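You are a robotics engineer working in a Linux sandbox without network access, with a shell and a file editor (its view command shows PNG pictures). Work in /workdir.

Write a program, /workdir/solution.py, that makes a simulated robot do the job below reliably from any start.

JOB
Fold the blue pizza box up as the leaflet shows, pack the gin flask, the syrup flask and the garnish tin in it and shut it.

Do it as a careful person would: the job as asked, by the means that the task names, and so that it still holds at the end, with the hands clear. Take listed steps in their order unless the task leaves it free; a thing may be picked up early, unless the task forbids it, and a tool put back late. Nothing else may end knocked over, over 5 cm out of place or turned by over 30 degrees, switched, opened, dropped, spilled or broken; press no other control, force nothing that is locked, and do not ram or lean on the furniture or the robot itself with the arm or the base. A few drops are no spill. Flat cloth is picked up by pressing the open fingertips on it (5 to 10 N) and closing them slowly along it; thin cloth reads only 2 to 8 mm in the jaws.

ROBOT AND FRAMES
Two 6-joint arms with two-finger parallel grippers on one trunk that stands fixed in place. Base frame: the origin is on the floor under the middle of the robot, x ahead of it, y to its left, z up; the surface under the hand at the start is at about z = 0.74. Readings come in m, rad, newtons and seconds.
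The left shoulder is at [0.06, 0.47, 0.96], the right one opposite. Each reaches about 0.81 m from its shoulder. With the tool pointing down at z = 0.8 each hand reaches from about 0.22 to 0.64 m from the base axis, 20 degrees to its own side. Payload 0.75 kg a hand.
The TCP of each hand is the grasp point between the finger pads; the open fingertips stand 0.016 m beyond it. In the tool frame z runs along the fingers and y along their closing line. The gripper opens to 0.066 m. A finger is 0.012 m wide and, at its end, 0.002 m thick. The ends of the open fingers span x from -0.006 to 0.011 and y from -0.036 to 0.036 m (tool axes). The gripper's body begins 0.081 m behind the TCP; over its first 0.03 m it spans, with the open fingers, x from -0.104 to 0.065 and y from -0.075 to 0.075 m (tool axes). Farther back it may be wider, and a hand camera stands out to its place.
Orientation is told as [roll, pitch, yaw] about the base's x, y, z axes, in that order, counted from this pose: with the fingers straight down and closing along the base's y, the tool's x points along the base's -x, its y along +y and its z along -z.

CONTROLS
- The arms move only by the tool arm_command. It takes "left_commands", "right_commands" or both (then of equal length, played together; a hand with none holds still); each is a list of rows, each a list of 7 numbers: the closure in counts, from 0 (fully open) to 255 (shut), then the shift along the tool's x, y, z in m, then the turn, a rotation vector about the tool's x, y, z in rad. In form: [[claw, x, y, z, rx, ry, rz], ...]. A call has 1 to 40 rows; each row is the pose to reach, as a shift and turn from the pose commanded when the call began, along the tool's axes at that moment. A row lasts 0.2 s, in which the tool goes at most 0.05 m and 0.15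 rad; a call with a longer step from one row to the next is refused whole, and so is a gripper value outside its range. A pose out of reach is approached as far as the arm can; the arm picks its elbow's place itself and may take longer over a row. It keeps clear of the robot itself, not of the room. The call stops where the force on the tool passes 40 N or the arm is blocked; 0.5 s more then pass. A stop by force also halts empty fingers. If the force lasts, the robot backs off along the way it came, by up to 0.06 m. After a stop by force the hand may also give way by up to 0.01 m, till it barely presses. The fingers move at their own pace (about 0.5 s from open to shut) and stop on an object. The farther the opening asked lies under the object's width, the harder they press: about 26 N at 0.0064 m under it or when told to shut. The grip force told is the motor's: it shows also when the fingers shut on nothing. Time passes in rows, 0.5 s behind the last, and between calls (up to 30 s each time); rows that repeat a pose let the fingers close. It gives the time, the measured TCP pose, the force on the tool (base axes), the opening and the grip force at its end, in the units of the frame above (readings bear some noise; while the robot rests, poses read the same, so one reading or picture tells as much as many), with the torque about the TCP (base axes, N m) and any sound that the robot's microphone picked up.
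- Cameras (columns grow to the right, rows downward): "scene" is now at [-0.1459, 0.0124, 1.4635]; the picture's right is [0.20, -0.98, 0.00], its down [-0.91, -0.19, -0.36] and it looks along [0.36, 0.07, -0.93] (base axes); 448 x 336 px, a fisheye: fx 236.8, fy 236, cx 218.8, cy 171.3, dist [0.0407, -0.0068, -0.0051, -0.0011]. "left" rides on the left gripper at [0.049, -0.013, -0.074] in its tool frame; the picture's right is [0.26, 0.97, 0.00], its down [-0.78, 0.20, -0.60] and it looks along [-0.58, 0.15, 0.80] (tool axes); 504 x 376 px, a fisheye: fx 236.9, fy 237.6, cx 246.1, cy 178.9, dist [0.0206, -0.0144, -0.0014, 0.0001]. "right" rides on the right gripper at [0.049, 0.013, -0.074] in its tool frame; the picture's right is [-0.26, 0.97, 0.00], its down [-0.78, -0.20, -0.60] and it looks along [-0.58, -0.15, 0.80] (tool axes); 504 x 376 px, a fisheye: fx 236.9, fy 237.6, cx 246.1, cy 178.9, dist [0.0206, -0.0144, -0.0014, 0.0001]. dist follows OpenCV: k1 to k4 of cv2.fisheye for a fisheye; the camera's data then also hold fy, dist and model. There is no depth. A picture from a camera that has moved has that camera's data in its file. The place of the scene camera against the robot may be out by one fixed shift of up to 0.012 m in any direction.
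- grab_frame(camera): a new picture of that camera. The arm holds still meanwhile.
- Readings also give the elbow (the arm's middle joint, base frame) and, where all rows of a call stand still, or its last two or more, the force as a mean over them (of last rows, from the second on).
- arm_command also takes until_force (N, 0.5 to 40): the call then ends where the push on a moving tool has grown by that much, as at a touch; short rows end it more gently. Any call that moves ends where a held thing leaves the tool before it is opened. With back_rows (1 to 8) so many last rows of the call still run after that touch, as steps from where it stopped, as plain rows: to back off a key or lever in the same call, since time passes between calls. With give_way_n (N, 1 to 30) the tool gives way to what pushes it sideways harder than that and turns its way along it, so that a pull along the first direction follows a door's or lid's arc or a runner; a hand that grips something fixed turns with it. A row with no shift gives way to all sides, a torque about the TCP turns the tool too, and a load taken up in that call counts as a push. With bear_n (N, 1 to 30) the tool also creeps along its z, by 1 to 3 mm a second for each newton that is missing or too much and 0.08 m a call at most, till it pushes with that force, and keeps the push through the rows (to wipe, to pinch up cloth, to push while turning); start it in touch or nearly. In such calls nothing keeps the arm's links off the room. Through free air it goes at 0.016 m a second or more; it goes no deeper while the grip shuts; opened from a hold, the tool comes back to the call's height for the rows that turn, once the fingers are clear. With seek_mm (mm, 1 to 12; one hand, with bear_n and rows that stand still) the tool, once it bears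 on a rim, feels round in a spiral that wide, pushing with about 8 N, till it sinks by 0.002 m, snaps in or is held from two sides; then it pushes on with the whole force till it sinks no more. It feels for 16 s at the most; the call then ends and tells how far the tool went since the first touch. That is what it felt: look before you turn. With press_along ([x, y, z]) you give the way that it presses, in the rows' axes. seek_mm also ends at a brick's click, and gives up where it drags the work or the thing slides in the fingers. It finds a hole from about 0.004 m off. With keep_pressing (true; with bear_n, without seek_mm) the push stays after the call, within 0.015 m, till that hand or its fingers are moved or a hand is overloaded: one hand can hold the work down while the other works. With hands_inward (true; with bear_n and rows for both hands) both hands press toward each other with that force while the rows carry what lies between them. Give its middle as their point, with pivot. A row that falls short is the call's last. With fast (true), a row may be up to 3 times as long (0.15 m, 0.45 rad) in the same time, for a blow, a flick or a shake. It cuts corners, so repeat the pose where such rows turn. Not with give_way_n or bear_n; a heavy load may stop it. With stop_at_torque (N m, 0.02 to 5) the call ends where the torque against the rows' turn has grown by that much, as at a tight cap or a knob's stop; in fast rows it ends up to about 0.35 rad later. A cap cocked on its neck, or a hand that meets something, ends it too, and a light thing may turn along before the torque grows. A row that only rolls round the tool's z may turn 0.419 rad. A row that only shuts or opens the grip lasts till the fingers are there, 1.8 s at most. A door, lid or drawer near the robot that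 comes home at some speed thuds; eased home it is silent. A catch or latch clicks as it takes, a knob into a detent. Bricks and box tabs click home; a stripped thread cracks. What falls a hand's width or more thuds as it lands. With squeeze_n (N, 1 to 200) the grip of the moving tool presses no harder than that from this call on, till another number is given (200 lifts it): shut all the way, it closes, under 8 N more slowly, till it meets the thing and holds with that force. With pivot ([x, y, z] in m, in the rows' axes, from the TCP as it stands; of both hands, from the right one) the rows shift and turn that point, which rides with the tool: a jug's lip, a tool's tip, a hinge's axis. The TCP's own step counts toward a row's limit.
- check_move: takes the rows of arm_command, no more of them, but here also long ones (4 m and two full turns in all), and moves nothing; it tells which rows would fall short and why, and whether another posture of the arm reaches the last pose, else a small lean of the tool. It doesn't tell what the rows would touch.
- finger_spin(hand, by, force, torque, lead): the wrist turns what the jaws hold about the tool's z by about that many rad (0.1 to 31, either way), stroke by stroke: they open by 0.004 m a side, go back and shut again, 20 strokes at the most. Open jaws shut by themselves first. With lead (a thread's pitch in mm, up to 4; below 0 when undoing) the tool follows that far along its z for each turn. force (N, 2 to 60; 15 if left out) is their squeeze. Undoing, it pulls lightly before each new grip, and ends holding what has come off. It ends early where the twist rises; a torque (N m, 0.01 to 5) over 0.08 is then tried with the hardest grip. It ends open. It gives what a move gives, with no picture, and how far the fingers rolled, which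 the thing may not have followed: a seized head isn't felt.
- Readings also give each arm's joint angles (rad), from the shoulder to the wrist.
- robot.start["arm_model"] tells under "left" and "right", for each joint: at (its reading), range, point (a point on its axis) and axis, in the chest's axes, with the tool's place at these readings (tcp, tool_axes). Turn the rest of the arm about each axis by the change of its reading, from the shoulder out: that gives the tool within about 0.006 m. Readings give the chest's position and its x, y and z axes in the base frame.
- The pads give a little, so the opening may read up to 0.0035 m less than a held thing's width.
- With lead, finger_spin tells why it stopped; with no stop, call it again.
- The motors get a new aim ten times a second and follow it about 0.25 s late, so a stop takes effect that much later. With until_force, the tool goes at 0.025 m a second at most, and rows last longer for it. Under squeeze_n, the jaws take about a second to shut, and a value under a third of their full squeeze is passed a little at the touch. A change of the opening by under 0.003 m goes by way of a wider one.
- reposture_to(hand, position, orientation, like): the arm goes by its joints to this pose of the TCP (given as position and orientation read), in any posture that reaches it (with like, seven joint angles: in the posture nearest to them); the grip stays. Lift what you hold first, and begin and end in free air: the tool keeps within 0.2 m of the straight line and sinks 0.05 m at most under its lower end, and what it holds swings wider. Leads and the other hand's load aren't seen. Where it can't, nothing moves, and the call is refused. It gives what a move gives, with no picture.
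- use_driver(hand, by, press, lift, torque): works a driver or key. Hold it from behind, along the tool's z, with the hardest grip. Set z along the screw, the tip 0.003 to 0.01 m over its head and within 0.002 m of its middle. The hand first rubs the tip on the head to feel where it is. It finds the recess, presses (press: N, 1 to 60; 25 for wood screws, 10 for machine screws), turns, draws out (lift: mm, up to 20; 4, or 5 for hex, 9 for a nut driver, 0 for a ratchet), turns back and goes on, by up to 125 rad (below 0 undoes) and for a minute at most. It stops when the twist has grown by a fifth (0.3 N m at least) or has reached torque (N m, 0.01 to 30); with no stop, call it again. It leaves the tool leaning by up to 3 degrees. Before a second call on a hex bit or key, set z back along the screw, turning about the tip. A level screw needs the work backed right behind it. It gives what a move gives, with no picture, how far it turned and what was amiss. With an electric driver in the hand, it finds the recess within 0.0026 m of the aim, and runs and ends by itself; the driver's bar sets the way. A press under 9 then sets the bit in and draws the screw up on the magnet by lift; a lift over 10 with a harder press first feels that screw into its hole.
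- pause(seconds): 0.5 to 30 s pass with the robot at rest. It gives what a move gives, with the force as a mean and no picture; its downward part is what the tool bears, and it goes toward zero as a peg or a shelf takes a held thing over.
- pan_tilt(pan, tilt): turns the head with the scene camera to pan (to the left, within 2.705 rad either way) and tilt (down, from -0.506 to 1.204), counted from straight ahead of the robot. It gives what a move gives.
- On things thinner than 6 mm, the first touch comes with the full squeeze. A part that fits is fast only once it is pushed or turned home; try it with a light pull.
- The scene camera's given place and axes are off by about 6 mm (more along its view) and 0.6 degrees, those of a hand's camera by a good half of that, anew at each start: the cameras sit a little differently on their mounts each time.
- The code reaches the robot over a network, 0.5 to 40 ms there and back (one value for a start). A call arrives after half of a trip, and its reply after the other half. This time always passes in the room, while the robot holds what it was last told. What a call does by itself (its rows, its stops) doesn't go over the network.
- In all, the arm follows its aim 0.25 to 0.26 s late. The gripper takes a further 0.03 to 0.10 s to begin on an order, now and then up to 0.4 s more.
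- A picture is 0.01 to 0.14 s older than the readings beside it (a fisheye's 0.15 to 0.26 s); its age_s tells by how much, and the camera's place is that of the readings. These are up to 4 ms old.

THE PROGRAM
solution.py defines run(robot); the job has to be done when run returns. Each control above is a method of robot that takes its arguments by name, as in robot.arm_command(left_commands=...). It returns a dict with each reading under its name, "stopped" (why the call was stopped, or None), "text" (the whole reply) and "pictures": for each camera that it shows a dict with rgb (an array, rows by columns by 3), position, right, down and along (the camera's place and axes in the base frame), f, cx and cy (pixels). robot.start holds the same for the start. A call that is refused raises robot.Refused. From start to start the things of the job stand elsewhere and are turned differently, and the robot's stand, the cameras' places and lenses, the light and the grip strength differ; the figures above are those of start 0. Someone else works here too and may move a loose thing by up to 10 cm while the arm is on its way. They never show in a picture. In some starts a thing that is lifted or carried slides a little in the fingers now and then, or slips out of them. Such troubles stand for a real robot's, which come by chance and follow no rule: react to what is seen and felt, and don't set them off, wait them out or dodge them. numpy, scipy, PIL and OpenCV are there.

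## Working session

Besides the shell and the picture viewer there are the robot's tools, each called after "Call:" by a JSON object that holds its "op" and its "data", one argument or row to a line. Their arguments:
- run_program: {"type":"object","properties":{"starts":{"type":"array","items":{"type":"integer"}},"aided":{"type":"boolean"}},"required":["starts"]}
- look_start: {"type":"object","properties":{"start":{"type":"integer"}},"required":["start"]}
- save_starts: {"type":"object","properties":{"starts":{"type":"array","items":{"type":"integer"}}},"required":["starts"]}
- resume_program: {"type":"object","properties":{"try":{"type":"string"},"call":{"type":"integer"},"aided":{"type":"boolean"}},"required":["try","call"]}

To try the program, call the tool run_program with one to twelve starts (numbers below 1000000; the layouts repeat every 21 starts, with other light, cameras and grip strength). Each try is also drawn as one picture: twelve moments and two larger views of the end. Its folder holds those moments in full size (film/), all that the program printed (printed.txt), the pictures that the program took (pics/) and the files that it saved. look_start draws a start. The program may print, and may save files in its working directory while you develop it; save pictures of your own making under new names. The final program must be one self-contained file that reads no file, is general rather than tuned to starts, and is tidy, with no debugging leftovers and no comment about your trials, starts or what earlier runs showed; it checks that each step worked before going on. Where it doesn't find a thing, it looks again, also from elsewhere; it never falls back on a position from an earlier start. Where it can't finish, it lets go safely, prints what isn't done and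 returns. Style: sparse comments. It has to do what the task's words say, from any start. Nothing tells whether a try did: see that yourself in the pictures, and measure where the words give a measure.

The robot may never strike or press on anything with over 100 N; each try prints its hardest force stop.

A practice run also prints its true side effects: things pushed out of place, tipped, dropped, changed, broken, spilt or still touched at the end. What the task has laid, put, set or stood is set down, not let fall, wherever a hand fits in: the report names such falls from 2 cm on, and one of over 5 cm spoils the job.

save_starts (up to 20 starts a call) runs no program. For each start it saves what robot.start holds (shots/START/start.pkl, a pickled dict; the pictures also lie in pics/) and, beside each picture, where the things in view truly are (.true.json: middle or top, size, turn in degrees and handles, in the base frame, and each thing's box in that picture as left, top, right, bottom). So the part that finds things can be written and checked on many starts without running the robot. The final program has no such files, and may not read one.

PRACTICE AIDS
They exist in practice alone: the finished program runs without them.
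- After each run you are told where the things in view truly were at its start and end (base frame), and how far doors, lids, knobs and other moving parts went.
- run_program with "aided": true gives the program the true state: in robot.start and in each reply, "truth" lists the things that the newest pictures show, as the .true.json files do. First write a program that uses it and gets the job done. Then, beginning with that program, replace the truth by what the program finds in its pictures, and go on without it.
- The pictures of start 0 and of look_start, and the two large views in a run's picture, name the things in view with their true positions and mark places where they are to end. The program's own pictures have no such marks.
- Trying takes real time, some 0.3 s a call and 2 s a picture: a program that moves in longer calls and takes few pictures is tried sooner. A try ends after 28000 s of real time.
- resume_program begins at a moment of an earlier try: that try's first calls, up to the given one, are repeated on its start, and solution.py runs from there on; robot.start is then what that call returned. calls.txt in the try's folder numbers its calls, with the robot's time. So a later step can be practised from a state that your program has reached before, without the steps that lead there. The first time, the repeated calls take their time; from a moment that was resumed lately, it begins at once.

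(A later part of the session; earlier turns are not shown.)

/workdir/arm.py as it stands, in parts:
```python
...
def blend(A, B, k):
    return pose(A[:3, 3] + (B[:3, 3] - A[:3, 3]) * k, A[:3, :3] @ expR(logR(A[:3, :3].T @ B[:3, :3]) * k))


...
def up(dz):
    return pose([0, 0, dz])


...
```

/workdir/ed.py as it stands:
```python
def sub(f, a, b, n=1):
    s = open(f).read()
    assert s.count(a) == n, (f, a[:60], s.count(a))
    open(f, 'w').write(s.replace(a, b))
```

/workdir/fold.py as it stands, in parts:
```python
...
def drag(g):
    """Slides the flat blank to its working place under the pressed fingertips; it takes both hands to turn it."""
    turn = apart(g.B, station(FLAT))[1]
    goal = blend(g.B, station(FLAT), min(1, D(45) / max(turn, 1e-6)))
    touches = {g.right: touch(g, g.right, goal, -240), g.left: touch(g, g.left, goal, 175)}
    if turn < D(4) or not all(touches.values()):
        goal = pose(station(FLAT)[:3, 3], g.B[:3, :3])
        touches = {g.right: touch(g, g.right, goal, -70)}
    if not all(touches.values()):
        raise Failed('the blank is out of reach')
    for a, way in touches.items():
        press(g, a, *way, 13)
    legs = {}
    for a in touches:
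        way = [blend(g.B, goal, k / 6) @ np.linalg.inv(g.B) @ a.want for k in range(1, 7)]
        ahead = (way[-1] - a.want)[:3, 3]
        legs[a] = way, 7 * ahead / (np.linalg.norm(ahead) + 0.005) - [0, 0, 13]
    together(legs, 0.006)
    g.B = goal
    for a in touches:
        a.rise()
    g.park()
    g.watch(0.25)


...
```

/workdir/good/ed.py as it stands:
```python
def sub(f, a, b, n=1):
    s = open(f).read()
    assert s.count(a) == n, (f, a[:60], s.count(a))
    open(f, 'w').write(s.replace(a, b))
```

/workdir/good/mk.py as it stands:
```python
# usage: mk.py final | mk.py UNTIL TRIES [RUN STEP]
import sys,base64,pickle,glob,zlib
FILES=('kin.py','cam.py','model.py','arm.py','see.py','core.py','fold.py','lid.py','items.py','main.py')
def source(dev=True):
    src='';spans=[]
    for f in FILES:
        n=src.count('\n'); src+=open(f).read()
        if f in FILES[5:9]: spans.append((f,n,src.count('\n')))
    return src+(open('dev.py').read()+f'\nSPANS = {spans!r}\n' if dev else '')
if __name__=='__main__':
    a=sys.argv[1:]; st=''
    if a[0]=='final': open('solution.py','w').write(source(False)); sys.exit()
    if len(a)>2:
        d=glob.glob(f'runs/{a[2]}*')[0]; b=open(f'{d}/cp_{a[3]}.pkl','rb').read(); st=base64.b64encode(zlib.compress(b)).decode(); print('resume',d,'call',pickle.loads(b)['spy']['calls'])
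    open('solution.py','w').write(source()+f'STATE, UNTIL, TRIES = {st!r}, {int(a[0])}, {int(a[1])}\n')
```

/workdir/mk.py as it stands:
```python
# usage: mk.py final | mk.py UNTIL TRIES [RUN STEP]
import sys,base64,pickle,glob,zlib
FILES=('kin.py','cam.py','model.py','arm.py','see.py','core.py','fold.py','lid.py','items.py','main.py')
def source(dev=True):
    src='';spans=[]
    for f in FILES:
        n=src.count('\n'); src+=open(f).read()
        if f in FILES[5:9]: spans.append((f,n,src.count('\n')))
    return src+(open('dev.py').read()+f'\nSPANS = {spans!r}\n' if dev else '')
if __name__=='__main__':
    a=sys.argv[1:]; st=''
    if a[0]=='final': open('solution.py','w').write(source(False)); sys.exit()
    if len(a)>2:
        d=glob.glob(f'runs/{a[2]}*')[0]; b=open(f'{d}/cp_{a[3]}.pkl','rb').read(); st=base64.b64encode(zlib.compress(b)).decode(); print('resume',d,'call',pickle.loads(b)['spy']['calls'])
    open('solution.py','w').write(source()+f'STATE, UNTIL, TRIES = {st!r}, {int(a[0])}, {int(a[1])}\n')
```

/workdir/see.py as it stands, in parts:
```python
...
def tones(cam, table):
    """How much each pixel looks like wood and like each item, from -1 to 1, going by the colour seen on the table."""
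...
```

```bash
cd /workdir && python3 - <<'E'
from ed import sub
sub('fold.py',"way = [blend(g.B, goal, k / 6) @","way = [up(-0.006 * (a is g.right)) @ blend(g.B, goal, k / 6) @")
E
python3 mk.py 2 5
```

```text
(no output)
```

Call:
{"op": "run_program", "data": {
  "starts": [39,30,35,28],
  "aided": true
}}

```text
start 39: the program ran to its end; ended at 237 s after 152 calls; force stops 0; side effects: none; picture: runs/086_start39/film.png
truly, at the start (base frame, m): blue pizza box middle [0.359, -0.283, 0.741], turned 143.0 degrees; gin flask middle [0.335, -0.041, 0.751], turned 72.0 degrees; blue pizza box inside top [0.358, -0.285, 0.743], turned 143.0 degrees; syrup flask middle [0.375, 0.103, 0.751], turned 160.0 degrees; garnish tin middle [0.591, -0.045, 0.752], turned -87.0 degrees; blue pizza box left side middle [0.452, -0.355, 0.741], turned to 0.0 degrees (shut 90.0, open 0.0); blue pizza box left front ear middle [0.526, -0.258, 0.741], turned to -0.0 degrees (shut 90.0, open 0.0); blue pizza box left back ear middle [0.377, -0.451, 0.741], turned to 0.0 degrees (shut 90.0, open 0.0); leaflet middle [0.721, -0.311, 0.873], turned -97.0 degrees; blue pizza box front wall middle [0.433, -0.186, 0.741], turned to -0.0 degrees (shut 90.0, open 0.0); blue pizza box back wall middle [0.284, -0.38, 0.741], turned to -0.0 degrees (shut 90.0, open 0.0); blue pizza box right front ear middle [0.34, -0.115, 0.741], turned to -0.0 degrees (shut 90.0, open 0.0); blue pizza box wall top middle [0.451, -0.164, 0.741], turned to -0.0 degrees (shut 90.0, open 0.0); blue pizza box inner wall middle [0.468, -0.141, 0.741], turned to -0.0 degrees (shut 90.0, open 0.0); blue pizza box right side middle [0.266, -0.212, 0.741], turned to 0.0 degrees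 (shut 90.0, open 0.0); blue pizza box left lid wing middle [0.296, -0.541, 0.741], turned to 0.0 degrees (shut 90.0, open 0.0)
truly, at the end (base frame, m): blue pizza box middle [0.363, -0.138, 0.742], turned 171.0 degrees; gin flask middle [0.525, 0.147, 0.751], turned 91.0 degrees; blue pizza box inside top [0.363, -0.139, 0.743], turned 171.0 degrees; syrup flask middle [0.4, 0.143, 0.751], turned 92.0 degrees; garnish tin middle [0.27, 0.126, 0.752], turned -29.0 degrees; blue pizza box right lid wing middle [0.218, -0.36, 0.742], turned to 0.1 degrees (shut 90.0, open 0.0); blue pizza box lid middle [0.324, -0.374, 0.741], turned to 0.0 degrees (shut 90.0, open 0.0); blue pizza box lid flap middle [0.306, -0.485, 0.742], turned to 0.0 degrees (shut 90.0, open 0.0); riser tube middle [0.49, 0.43, 0.831], turned -90.0 degrees; blue pizza box right back ear middle [0.228, -0.239, 0.742], turned to 0.2 degrees (shut 90.0, open 0.0); blue pizza box back wall middle [0.343, -0.258, 0.741], turned to 0.0 degrees (shut 90.0, open 0.0); blue pizza box left lid wing middle [0.429, -0.395, 0.742], turned to 0.3 degrees (shut 90.0, open 0.0); siphon spout middle [0.492, 0.33, 0.778], turned -90.0 degrees; drying block middle [0.49, 0.38, 0.76], turned -90.0 degrees; blue pizza box left back ear middle [0.459, -0.277, 0.742], turned to 0.2 degrees (shut 90.0, open 0.0)
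truly, parts that move: blue pizza box left side turns from 90 (shut) to 0 (open) degrees: 0 at the start, 0 to 0.2 on the way, 0.2 at the end; blue pizza box left front ear turns from 90 (shut) to 0 (open) degrees: -0 at the start, -0 to -0 on the way, 0 at the end; blue pizza box left back ear turns from 90 (shut) to 0 (open) degrees: 0 at the start, 0 to 0.2 on the way, 0.2 at the end; blue pizza box front wall turns from 90 (shut) to 0 (open) degrees: -0 at the start, -0.1 to 0.1 on the way, -0 at the end; blue pizza box back wall turns from 90 (shut) to 0 (open) degrees: -0 at the start, -0 to 0.1 on the way, 0 at the end; blue pizza box right front ear turns from 90 (shut) to 0 (open) degrees: -0 at the start, -0 to -0 on the way, 0 at the end; blue pizza box wall top turns from 90 (shut) to 0 (open) degrees: -0 at the start, -0 to 1.3 on the way, 1.3 at the end; blue pizza box inner wall turns from 90 (shut) to 0 (open) degrees: -0 at the start, -0 to -0 on the way, 0 at the end

start 30: the program ran to its end; ended at 107 s after 76 calls; force stops 1, the hardest at 40 N; side effects: none; picture: runs/086_start30/film.png
truly, at the start (base frame, m): blue pizza box middle [0.389, -0.175, 0.741], turned 158.0 degrees; gin flask middle [0.474, 0.203, 0.751], turned -139.0 degrees; blue pizza box inside top [0.388, -0.177, 0.743], turned 158.0 degrees; syrup flask middle [0.467, 0.075, 0.751], turned 1.0 degrees; garnish tin middle [0.337, 0.147, 0.752], turned 164.0 degrees; blue pizza box right side middle [0.28, -0.131, 0.741], turned to 0.0 degrees (shut 90.0, open 0.0); blue pizza box right front ear middle [0.327, -0.018, 0.741], turned to -0.0 degrees (shut 90.0, open 0.0); blue pizza box front wall middle [0.435, -0.062, 0.741], turned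 to -0.0 degrees (shut 90.0, open 0.0); blue pizza box wall top middle [0.446, -0.035, 0.741], turned to -0.0 degrees (shut 90.0, open 0.0); blue pizza box right back ear middle [0.235, -0.244, 0.741], turned to 0.0 degrees (shut 90.0, open 0.0); blue pizza box back wall middle [0.343, -0.289, 0.741], turned to -0.0 degrees (shut 90.0, open 0.0); blue pizza box inner wall middle [0.457, -0.009, 0.741], turned to 0.0 degrees (shut 90.0, open 0.0); blue pizza box left side middle [0.498, -0.219, 0.741], turned to 0.0 degrees (shut 90.0, open 0.0); blue pizza box left front ear middle [0.544, -0.106, 0.741], turned to -0.0 degrees (shut 90.0, open 0.0); blue pizza box left back ear middle [0.452, -0.332, 0.741], turned to 0.0 degrees (shut 90.0, open 0.0); blue pizza box right lid wing middle [0.198, -0.36, 0.741], turned to 0.0 degrees (shut 90.0, open 0.0)
truly, at the end (base frame, m): blue pizza box middle [0.37, -0.139, 0.742], turned 173.0 degrees; gin flask middle [0.474, 0.203, 0.751], turned -139.0 degrees; blue pizza box inside top [0.37, -0.141, 0.743], turned 173.0 degrees; syrup flask middle [0.442, 0.133, 0.751], turned 64.0 degrees; garnish tin middle [0.336, 0.166, 0.752], turned 164.0 degrees; blue pizza box right lid wing middle [0.234, -0.367, 0.742], turned to 0.4 degrees (shut 90.0, open 0.0); blue pizza box lid middle [0.341, -0.377, 0.741], turned to -0.0 degrees (shut 90.0, open 0.0); blue pizza box lid flap middle [0.327, -0.488, 0.742], turned to 0.0 degrees (shut 90.0, open 0.0); blue pizza box right back ear middle [0.239, -0.246, 0.742], turned to 0.0 degrees (shut 90.0, open 0.0); blue pizza box back wall middle [0.355, -0.261, 0.741], turned to 0.0 degrees (shut 90.0, open 0.0); blue pizza box left lid wing middle [0.447, -0.393, 0.742], turned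 to 0.6 degrees (shut 90.0, open 0.0); siphon spout middle [0.492, 0.43, 0.778], turned -90.0 degrees; riser tube middle [0.49, 0.53, 0.831], turned -90.0 degrees; blue pizza box left back ear middle [0.471, -0.274, 0.742], turned to 0.0 degrees (shut 90.0, open 0.0); soda charger middle [0.49, 0.48, 0.778], turned -90.0 degrees; blue pizza box right side middle [0.254, -0.125, 0.742], turned to 0.0 degrees (shut 90.0, open 0.0)
truly, parts that move: blue pizza box right side turns from 90 (shut) to 0 (open) degrees: 0 at the start, 0 to 0 on the way, 0 at the end; blue pizza box right front ear turns from 90 (shut) to 0 (open) degrees: -0 at the start, -0 to -0 on the way, 0 at the end; blue pizza box front wall turns from 90 (shut) to 0 (open) degrees: -0 at the start, -0.2 to -0 on the way, -0.1 at the end; blue pizza box wall top turns from 90 (shut) to 0 (open) degrees: -0 at the start, -0 to 0.9 on the way, 0.9 at the end; blue pizza box right back ear turns from 90 (shut) to 0 (open) degrees: 0 at the start, 0 to 0 on the way, 0 at the end; blue pizza box back wall turns from 90 (shut) to 0 (open) degrees: -0 at the start, -0 to -0 on the way, 0 at the end; blue pizza box inner wall turns from 90 (shut) to 0 (open) degrees: 0 at the start, 0 to 0 on the way, 0 at the end; blue pizza box left side turns from 90 (shut) to 0 (open) degrees: 0 at the start, 0 to 0 on the way, 0 at the end

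start 35: the program ran to its end; ended at 109 s after 70 calls; force stops 0; side effects: none; picture: runs/086_start35/film.png
truly, at the start (base frame, m): blue pizza box middle [0.26, -0.151, 0.741], turned -179.0 degrees; gin flask middle [0.426, 0.145, 0.751], turned 151.0 degrees; blue pizza box inside top [0.26, -0.153, 0.743], turned -179.0 degrees; syrup flask middle [0.318, 0.132, 0.751], turned -113.0 degrees; garnish tin middle [0.373, 0.241, 0.752], turned 81.0 degrees; blue pizza box left side middle [0.377, -0.149, 0.741], turned to 0.0 degrees (shut 90.0, open 0.0); blue pizza box left front ear middle [0.375, -0.027, 0.741], turned to -0.0 degrees (shut 90.0, open 0.0); blue pizza box front wall middle [0.258, -0.029, 0.741], turned to -0.0 degrees (shut 90.0, open 0.0); blue pizza box wall top middle [0.257, 0.0, 0.741], turned to -0.0 degrees (shut 90.0, open 0.0); blue pizza box left back ear middle [0.379, -0.271, 0.741], turned to 0.0 degrees (shut 90.0, open 0.0); blue pizza box back wall middle [0.262, -0.274, 0.741], turned to -0.0 degrees (shut 90.0, open 0.0); blue pizza box inner wall middle [0.257, 0.028, 0.741], turned to 0.0 degrees (shut 90.0, open 0.0); blue pizza box right side middle [0.143, -0.153, 0.741], turned to -0.0 degrees (shut 90.0, open 0.0); blue pizza box right back ear middle [0.145, -0.275, 0.741], turned to 0.0 degrees (shut 90.0, open 0.0); leaflet middle [0.653, -0.206, 0.873], turned -100.0 degrees; blue pizza box left lid wing middle [0.371, -0.392, 0.741], turned to 0.0 degrees (shut 90.0, open 0.0)
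truly, at the end (base frame, m): blue pizza box middle [0.359, -0.141, 0.742], turned 175.0 degrees; gin flask middle [0.425, 0.159, 0.751], turned -151.0 degrees; blue pizza box inside top [0.359, -0.142, 0.743], turned 175.0 degrees; syrup flask middle [0.319, 0.152, 0.751], turned -92.0 degrees; garnish tin middle [0.373, 0.241, 0.752], turned 81.0 degrees; blue pizza box right lid wing middle [0.231, -0.373, 0.742], turned to 0.2 degrees (shut 90.0, open 0.0); blue pizza box lid middle [0.338, -0.379, 0.741], turned to 0.0 degrees (shut 90.0, open 0.0); blue pizza box lid flap middle [0.328, -0.491, 0.741], turned to -0.0 degrees (shut 90.0, open 0.0); blue pizza box right back ear middle [0.232, -0.252, 0.742], turned to 0.1 degrees (shut 90.0, open 0.0); blue pizza box back wall middle [0.348, -0.263, 0.741], turned to 0.0 degrees (shut 90.0, open 0.0); blue pizza box left lid wing middle [0.444, -0.392, 0.742], turned to 0.5 degrees (shut 90.0, open 0.0); siphon spout middle [0.442, 0.43, 0.778], turned -90.0 degrees; riser tube middle [0.44, 0.53, 0.831], turned -90.0 degrees; soda charger middle [0.44, 0.48, 0.778], turned -90.0 degrees; blue pizza box left back ear middle [0.465, -0.273, 0.742], turned to 0.2 degrees (shut 90.0, open 0.0); drying block middle [0.44, 0.48, 0.76], turned -90.0 degrees
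truly, parts that move: blue pizza box left side turns from 90 (shut) to 0 (open) degrees: 0 at the start, 0 to 0.2 on the way, 0.2 at the end; blue pizza box left front ear turns from 90 (shut) to 0 (open) degrees: -0 at the start, -0 to -0 on the way, -0 at the end; blue pizza box front wall turns from 90 (shut) to 0 (open) degrees: -0 at the start, -0 to -0 on the way, -0 at the end; blue pizza box wall top turns from 90 (shut) to 0 (open) degrees: -0 at the start, -0.4 to -0 on the way, -0.4 at the end; blue pizza box left back ear turns from 90 (shut) to 0 (open) degrees: 0 at the start, 0 to 0.2 on the way, 0.2 at the end; blue pizza box back wall turns from 90 (shut) to 0 (open) degrees: -0 at the start, -0 to -0 on the way, 0 at the end; blue pizza box inner wall turns from 90 (shut) to 0 (open) degrees: 0 at the start, 0 to 0.5 on the way, 0.4 at the end; blue pizza box right side turns from 90 (shut) to 0 (open) degrees: -0 at the start, -0 to 0.1 on the way, 0.1 at the end

start 28: the program ran to its end; ended at 133 s after 86 calls; force stops 0; side effects: none; picture: runs/086_start28/film.png
truly, at the start (base frame, m): blue pizza box middle [0.445, -0.097, 0.741], turned -167.0 degrees; gin flask middle [0.304, 0.135, 0.751], turned 140.0 degrees; blue pizza box inside top [0.445, -0.099, 0.743], turned -167.0 degrees; syrup flask middle [0.336, 0.238, 0.751], turned 76.0 degrees; garnish tin middle [0.448, 0.203, 0.752], turned 19.0 degrees; blue pizza box right side middle [0.331, -0.124, 0.741], turned to 0.0 degrees (shut 90.0, open 0.0); blue pizza box right front ear middle [0.303, -0.005, 0.741], turned to -0.0 degrees (shut 90.0, open 0.0); blue pizza box front wall middle [0.417, 0.022, 0.741], turned to -0.0 degrees (shut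 90.0, open 0.0); blue pizza box wall top middle [0.411, 0.05, 0.741], turned to -0.0 degrees (shut 90.0, open 0.0); blue pizza box inner wall middle [0.404, 0.077, 0.741], turned to 0.0 degrees (shut 90.0, open 0.0); blue pizza box right back ear middle [0.359, -0.243, 0.741], turned to 0.0 degrees (shut 90.0, open 0.0); blue pizza box back wall middle [0.473, -0.217, 0.741], turned to -0.0 degrees (shut 90.0, open 0.0); blue pizza box left side middle [0.559, -0.071, 0.741], turned to 0.0 degrees (shut 90.0, open 0.0); blue pizza box left front ear middle [0.531, 0.048, 0.741], turned to -0.0 degrees (shut 90.0, open 0.0); blue pizza box left back ear middle [0.587, -0.19, 0.741], turned to 0.0 degrees (shut 90.0, open 0.0); blue pizza box right lid wing middle [0.396, -0.358, 0.741], turned to 0.0 degrees (shut 90.0, open 0.0)
truly, at the end (base frame, m): blue pizza box middle [0.358, -0.139, 0.741], turned 179.0 degrees; gin flask middle [0.277, 0.17, 0.751], turned -175.0 degrees; blue pizza box inside top [0.358, -0.141, 0.743], turned 179.0 degrees; syrup flask middle [0.336, 0.238, 0.751], turned 76.0 degrees; garnish tin middle [0.448, 0.203, 0.752], turned 19.0 degrees; blue pizza box right lid wing middle [0.246, -0.38, 0.742], turned to 0.3 degrees (shut 90.0, open 0.0); blue pizza box lid middle [0.354, -0.378, 0.741], turned to -0.0 degrees (shut 90.0, open 0.0); blue pizza box lid flap middle [0.351, -0.491, 0.742], turned to 0.2 degrees (shut 90.0, open 0.0); blue pizza box right back ear middle [0.239, -0.259, 0.742], turned to 0.2 degrees (shut 90.0, open 0.0); blue pizza box back wall middle [0.356, -0.261, 0.741], turned to 0.0 degrees (shut 90.0, open 0.0); blue pizza box left lid wing middle [0.461, -0.384, 0.742], turned to 0.2 degrees (shut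 90.0, open 0.0); blue pizza box left back ear middle [0.473, -0.263, 0.742], turned to 0.1 degrees (shut 90.0, open 0.0); siphon spout middle [0.492, 0.48, 0.778], turned -90.0 degrees; blue pizza box right side middle [0.241, -0.137, 0.742], turned to 0.2 degrees (shut 90.0, open 0.0); blue pizza box inner wall middle [0.362, 0.04, 0.742], turned to 0.0 degrees (shut 90.0, open 0.0)
truly, parts that move: blue pizza box right side turns from 90 (shut) to 0 (open) degrees: 0 at the start, 0 to 0.2 on the way, 0.2 at the end; blue pizza box right front ear turns from 90 (shut) to 0 (open) degrees: -0 at the start, -0 to -0 on the way, -0 at the end; blue pizza box front wall turns from 90 (shut) to 0 (open) degrees: -0 at the start, -0.1 to 0.2 on the way, 0 at the end; blue pizza box wall top turns from 90 (shut) to 0 (open) degrees: -0 at the start, -0.1 to -0 on the way, -0 at the end; blue pizza box inner wall turns from 90 (shut) to 0 (open) degrees: 0 at the start, 0 to 0.2 on the way, 0 at the end; blue pizza box right back ear turns from 90 (shut) to 0 (open) degrees: 0 at the start, 0 to 0.2 on the way, 0.2 at the end; blue pizza box back wall turns from 90 (shut) to 0 (open) degrees: -0 at the start, -0.1 to 0.1 on the way, 0 at the end; blue pizza box left side turns from 90 (shut) to 0 (open) degrees: 0 at the start, 0 to 0.2 on the way, 0.2 at the end
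```

```bash
cd /workdir && for d in runs/086*; do echo "== $d"; grep -m1 -o "box=[^ ]*" $d/out.txt; grep -E "press:28<drag|drag:65|FAILED|!" $d/out.txt | cut -c1-170; done
```

```text
== runs/086_start28
box=445,-97,13,0
#58 press:28<drag:59 r[43 -240 4] o66 f0.1
#66 press:28<drag:59 l[-8 161 7] o66 f0.9
#67 drag:65 l[-10 159 7] o66 f1.1 r[13 -244 3] o66 f0.0 box=379,-133,0,0
#81 press:28<drag:59 r[2 -74 4] o66 f0.0
#82 drag:65 r[-2 -75 4] o66 f0.0 box=362,-137,-1,0
== runs/086_start30
box=389,-175,-22,0
#58 press:28<drag:59 r[42 -183 2] o66 f0.0
#68 press:28<drag:59 l[1 175 6] o66 f0.1
#69 drag:65 l[-18 174 8] o66 f0.0 r[44 -178 2] o66 f0.1 box=372,-141,-8,0 !stopped in row 18 (right hand): the force on the tool passed its limit at 40 N (the readings ar
#70 drag:65 l[-16 175 6] o66 f0.0 r[42 -179 2] o66 f0.3 F[-19 -13 23]
== runs/086_start35
box=260,-151,1,0
#55 press:28<drag:59 r[40 -122 3] o66 f0.0
#63 press:28<drag:59 l[48 180 5] o66 f0.1
#64 drag:65 l[50 179 5] o66 f0.2 r[44 -121 3] o66 f0.1 F[-18 -8 21] box=358,-141,-5,0
== runs/086_start39
box=359,-283,-37,0
#105 press:28<drag:59 r[-1 -30 3] o66 f0.2
#106 drag:65 r[-2 -25 3] o66 f0.0 box=360,-143,-34,0
#136 press:28<drag:59 r[0 -122 3] o66 f0.1
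#145 press:28<drag:59 l[-2 181 6] o66 f0.1
#146 drag:65 l[-22 178 5] o66 f0.1 r[8 -123 3] o65 f0.1 top=1.3 box=366,-139,-10,0
```

```bash
cd /workdir
python3 mk.py 99 5 && cp kin.py cam.py model.py arm.py see.py core.py fold.py lid.py items.py main.py good/
```

```text
(no output)
```

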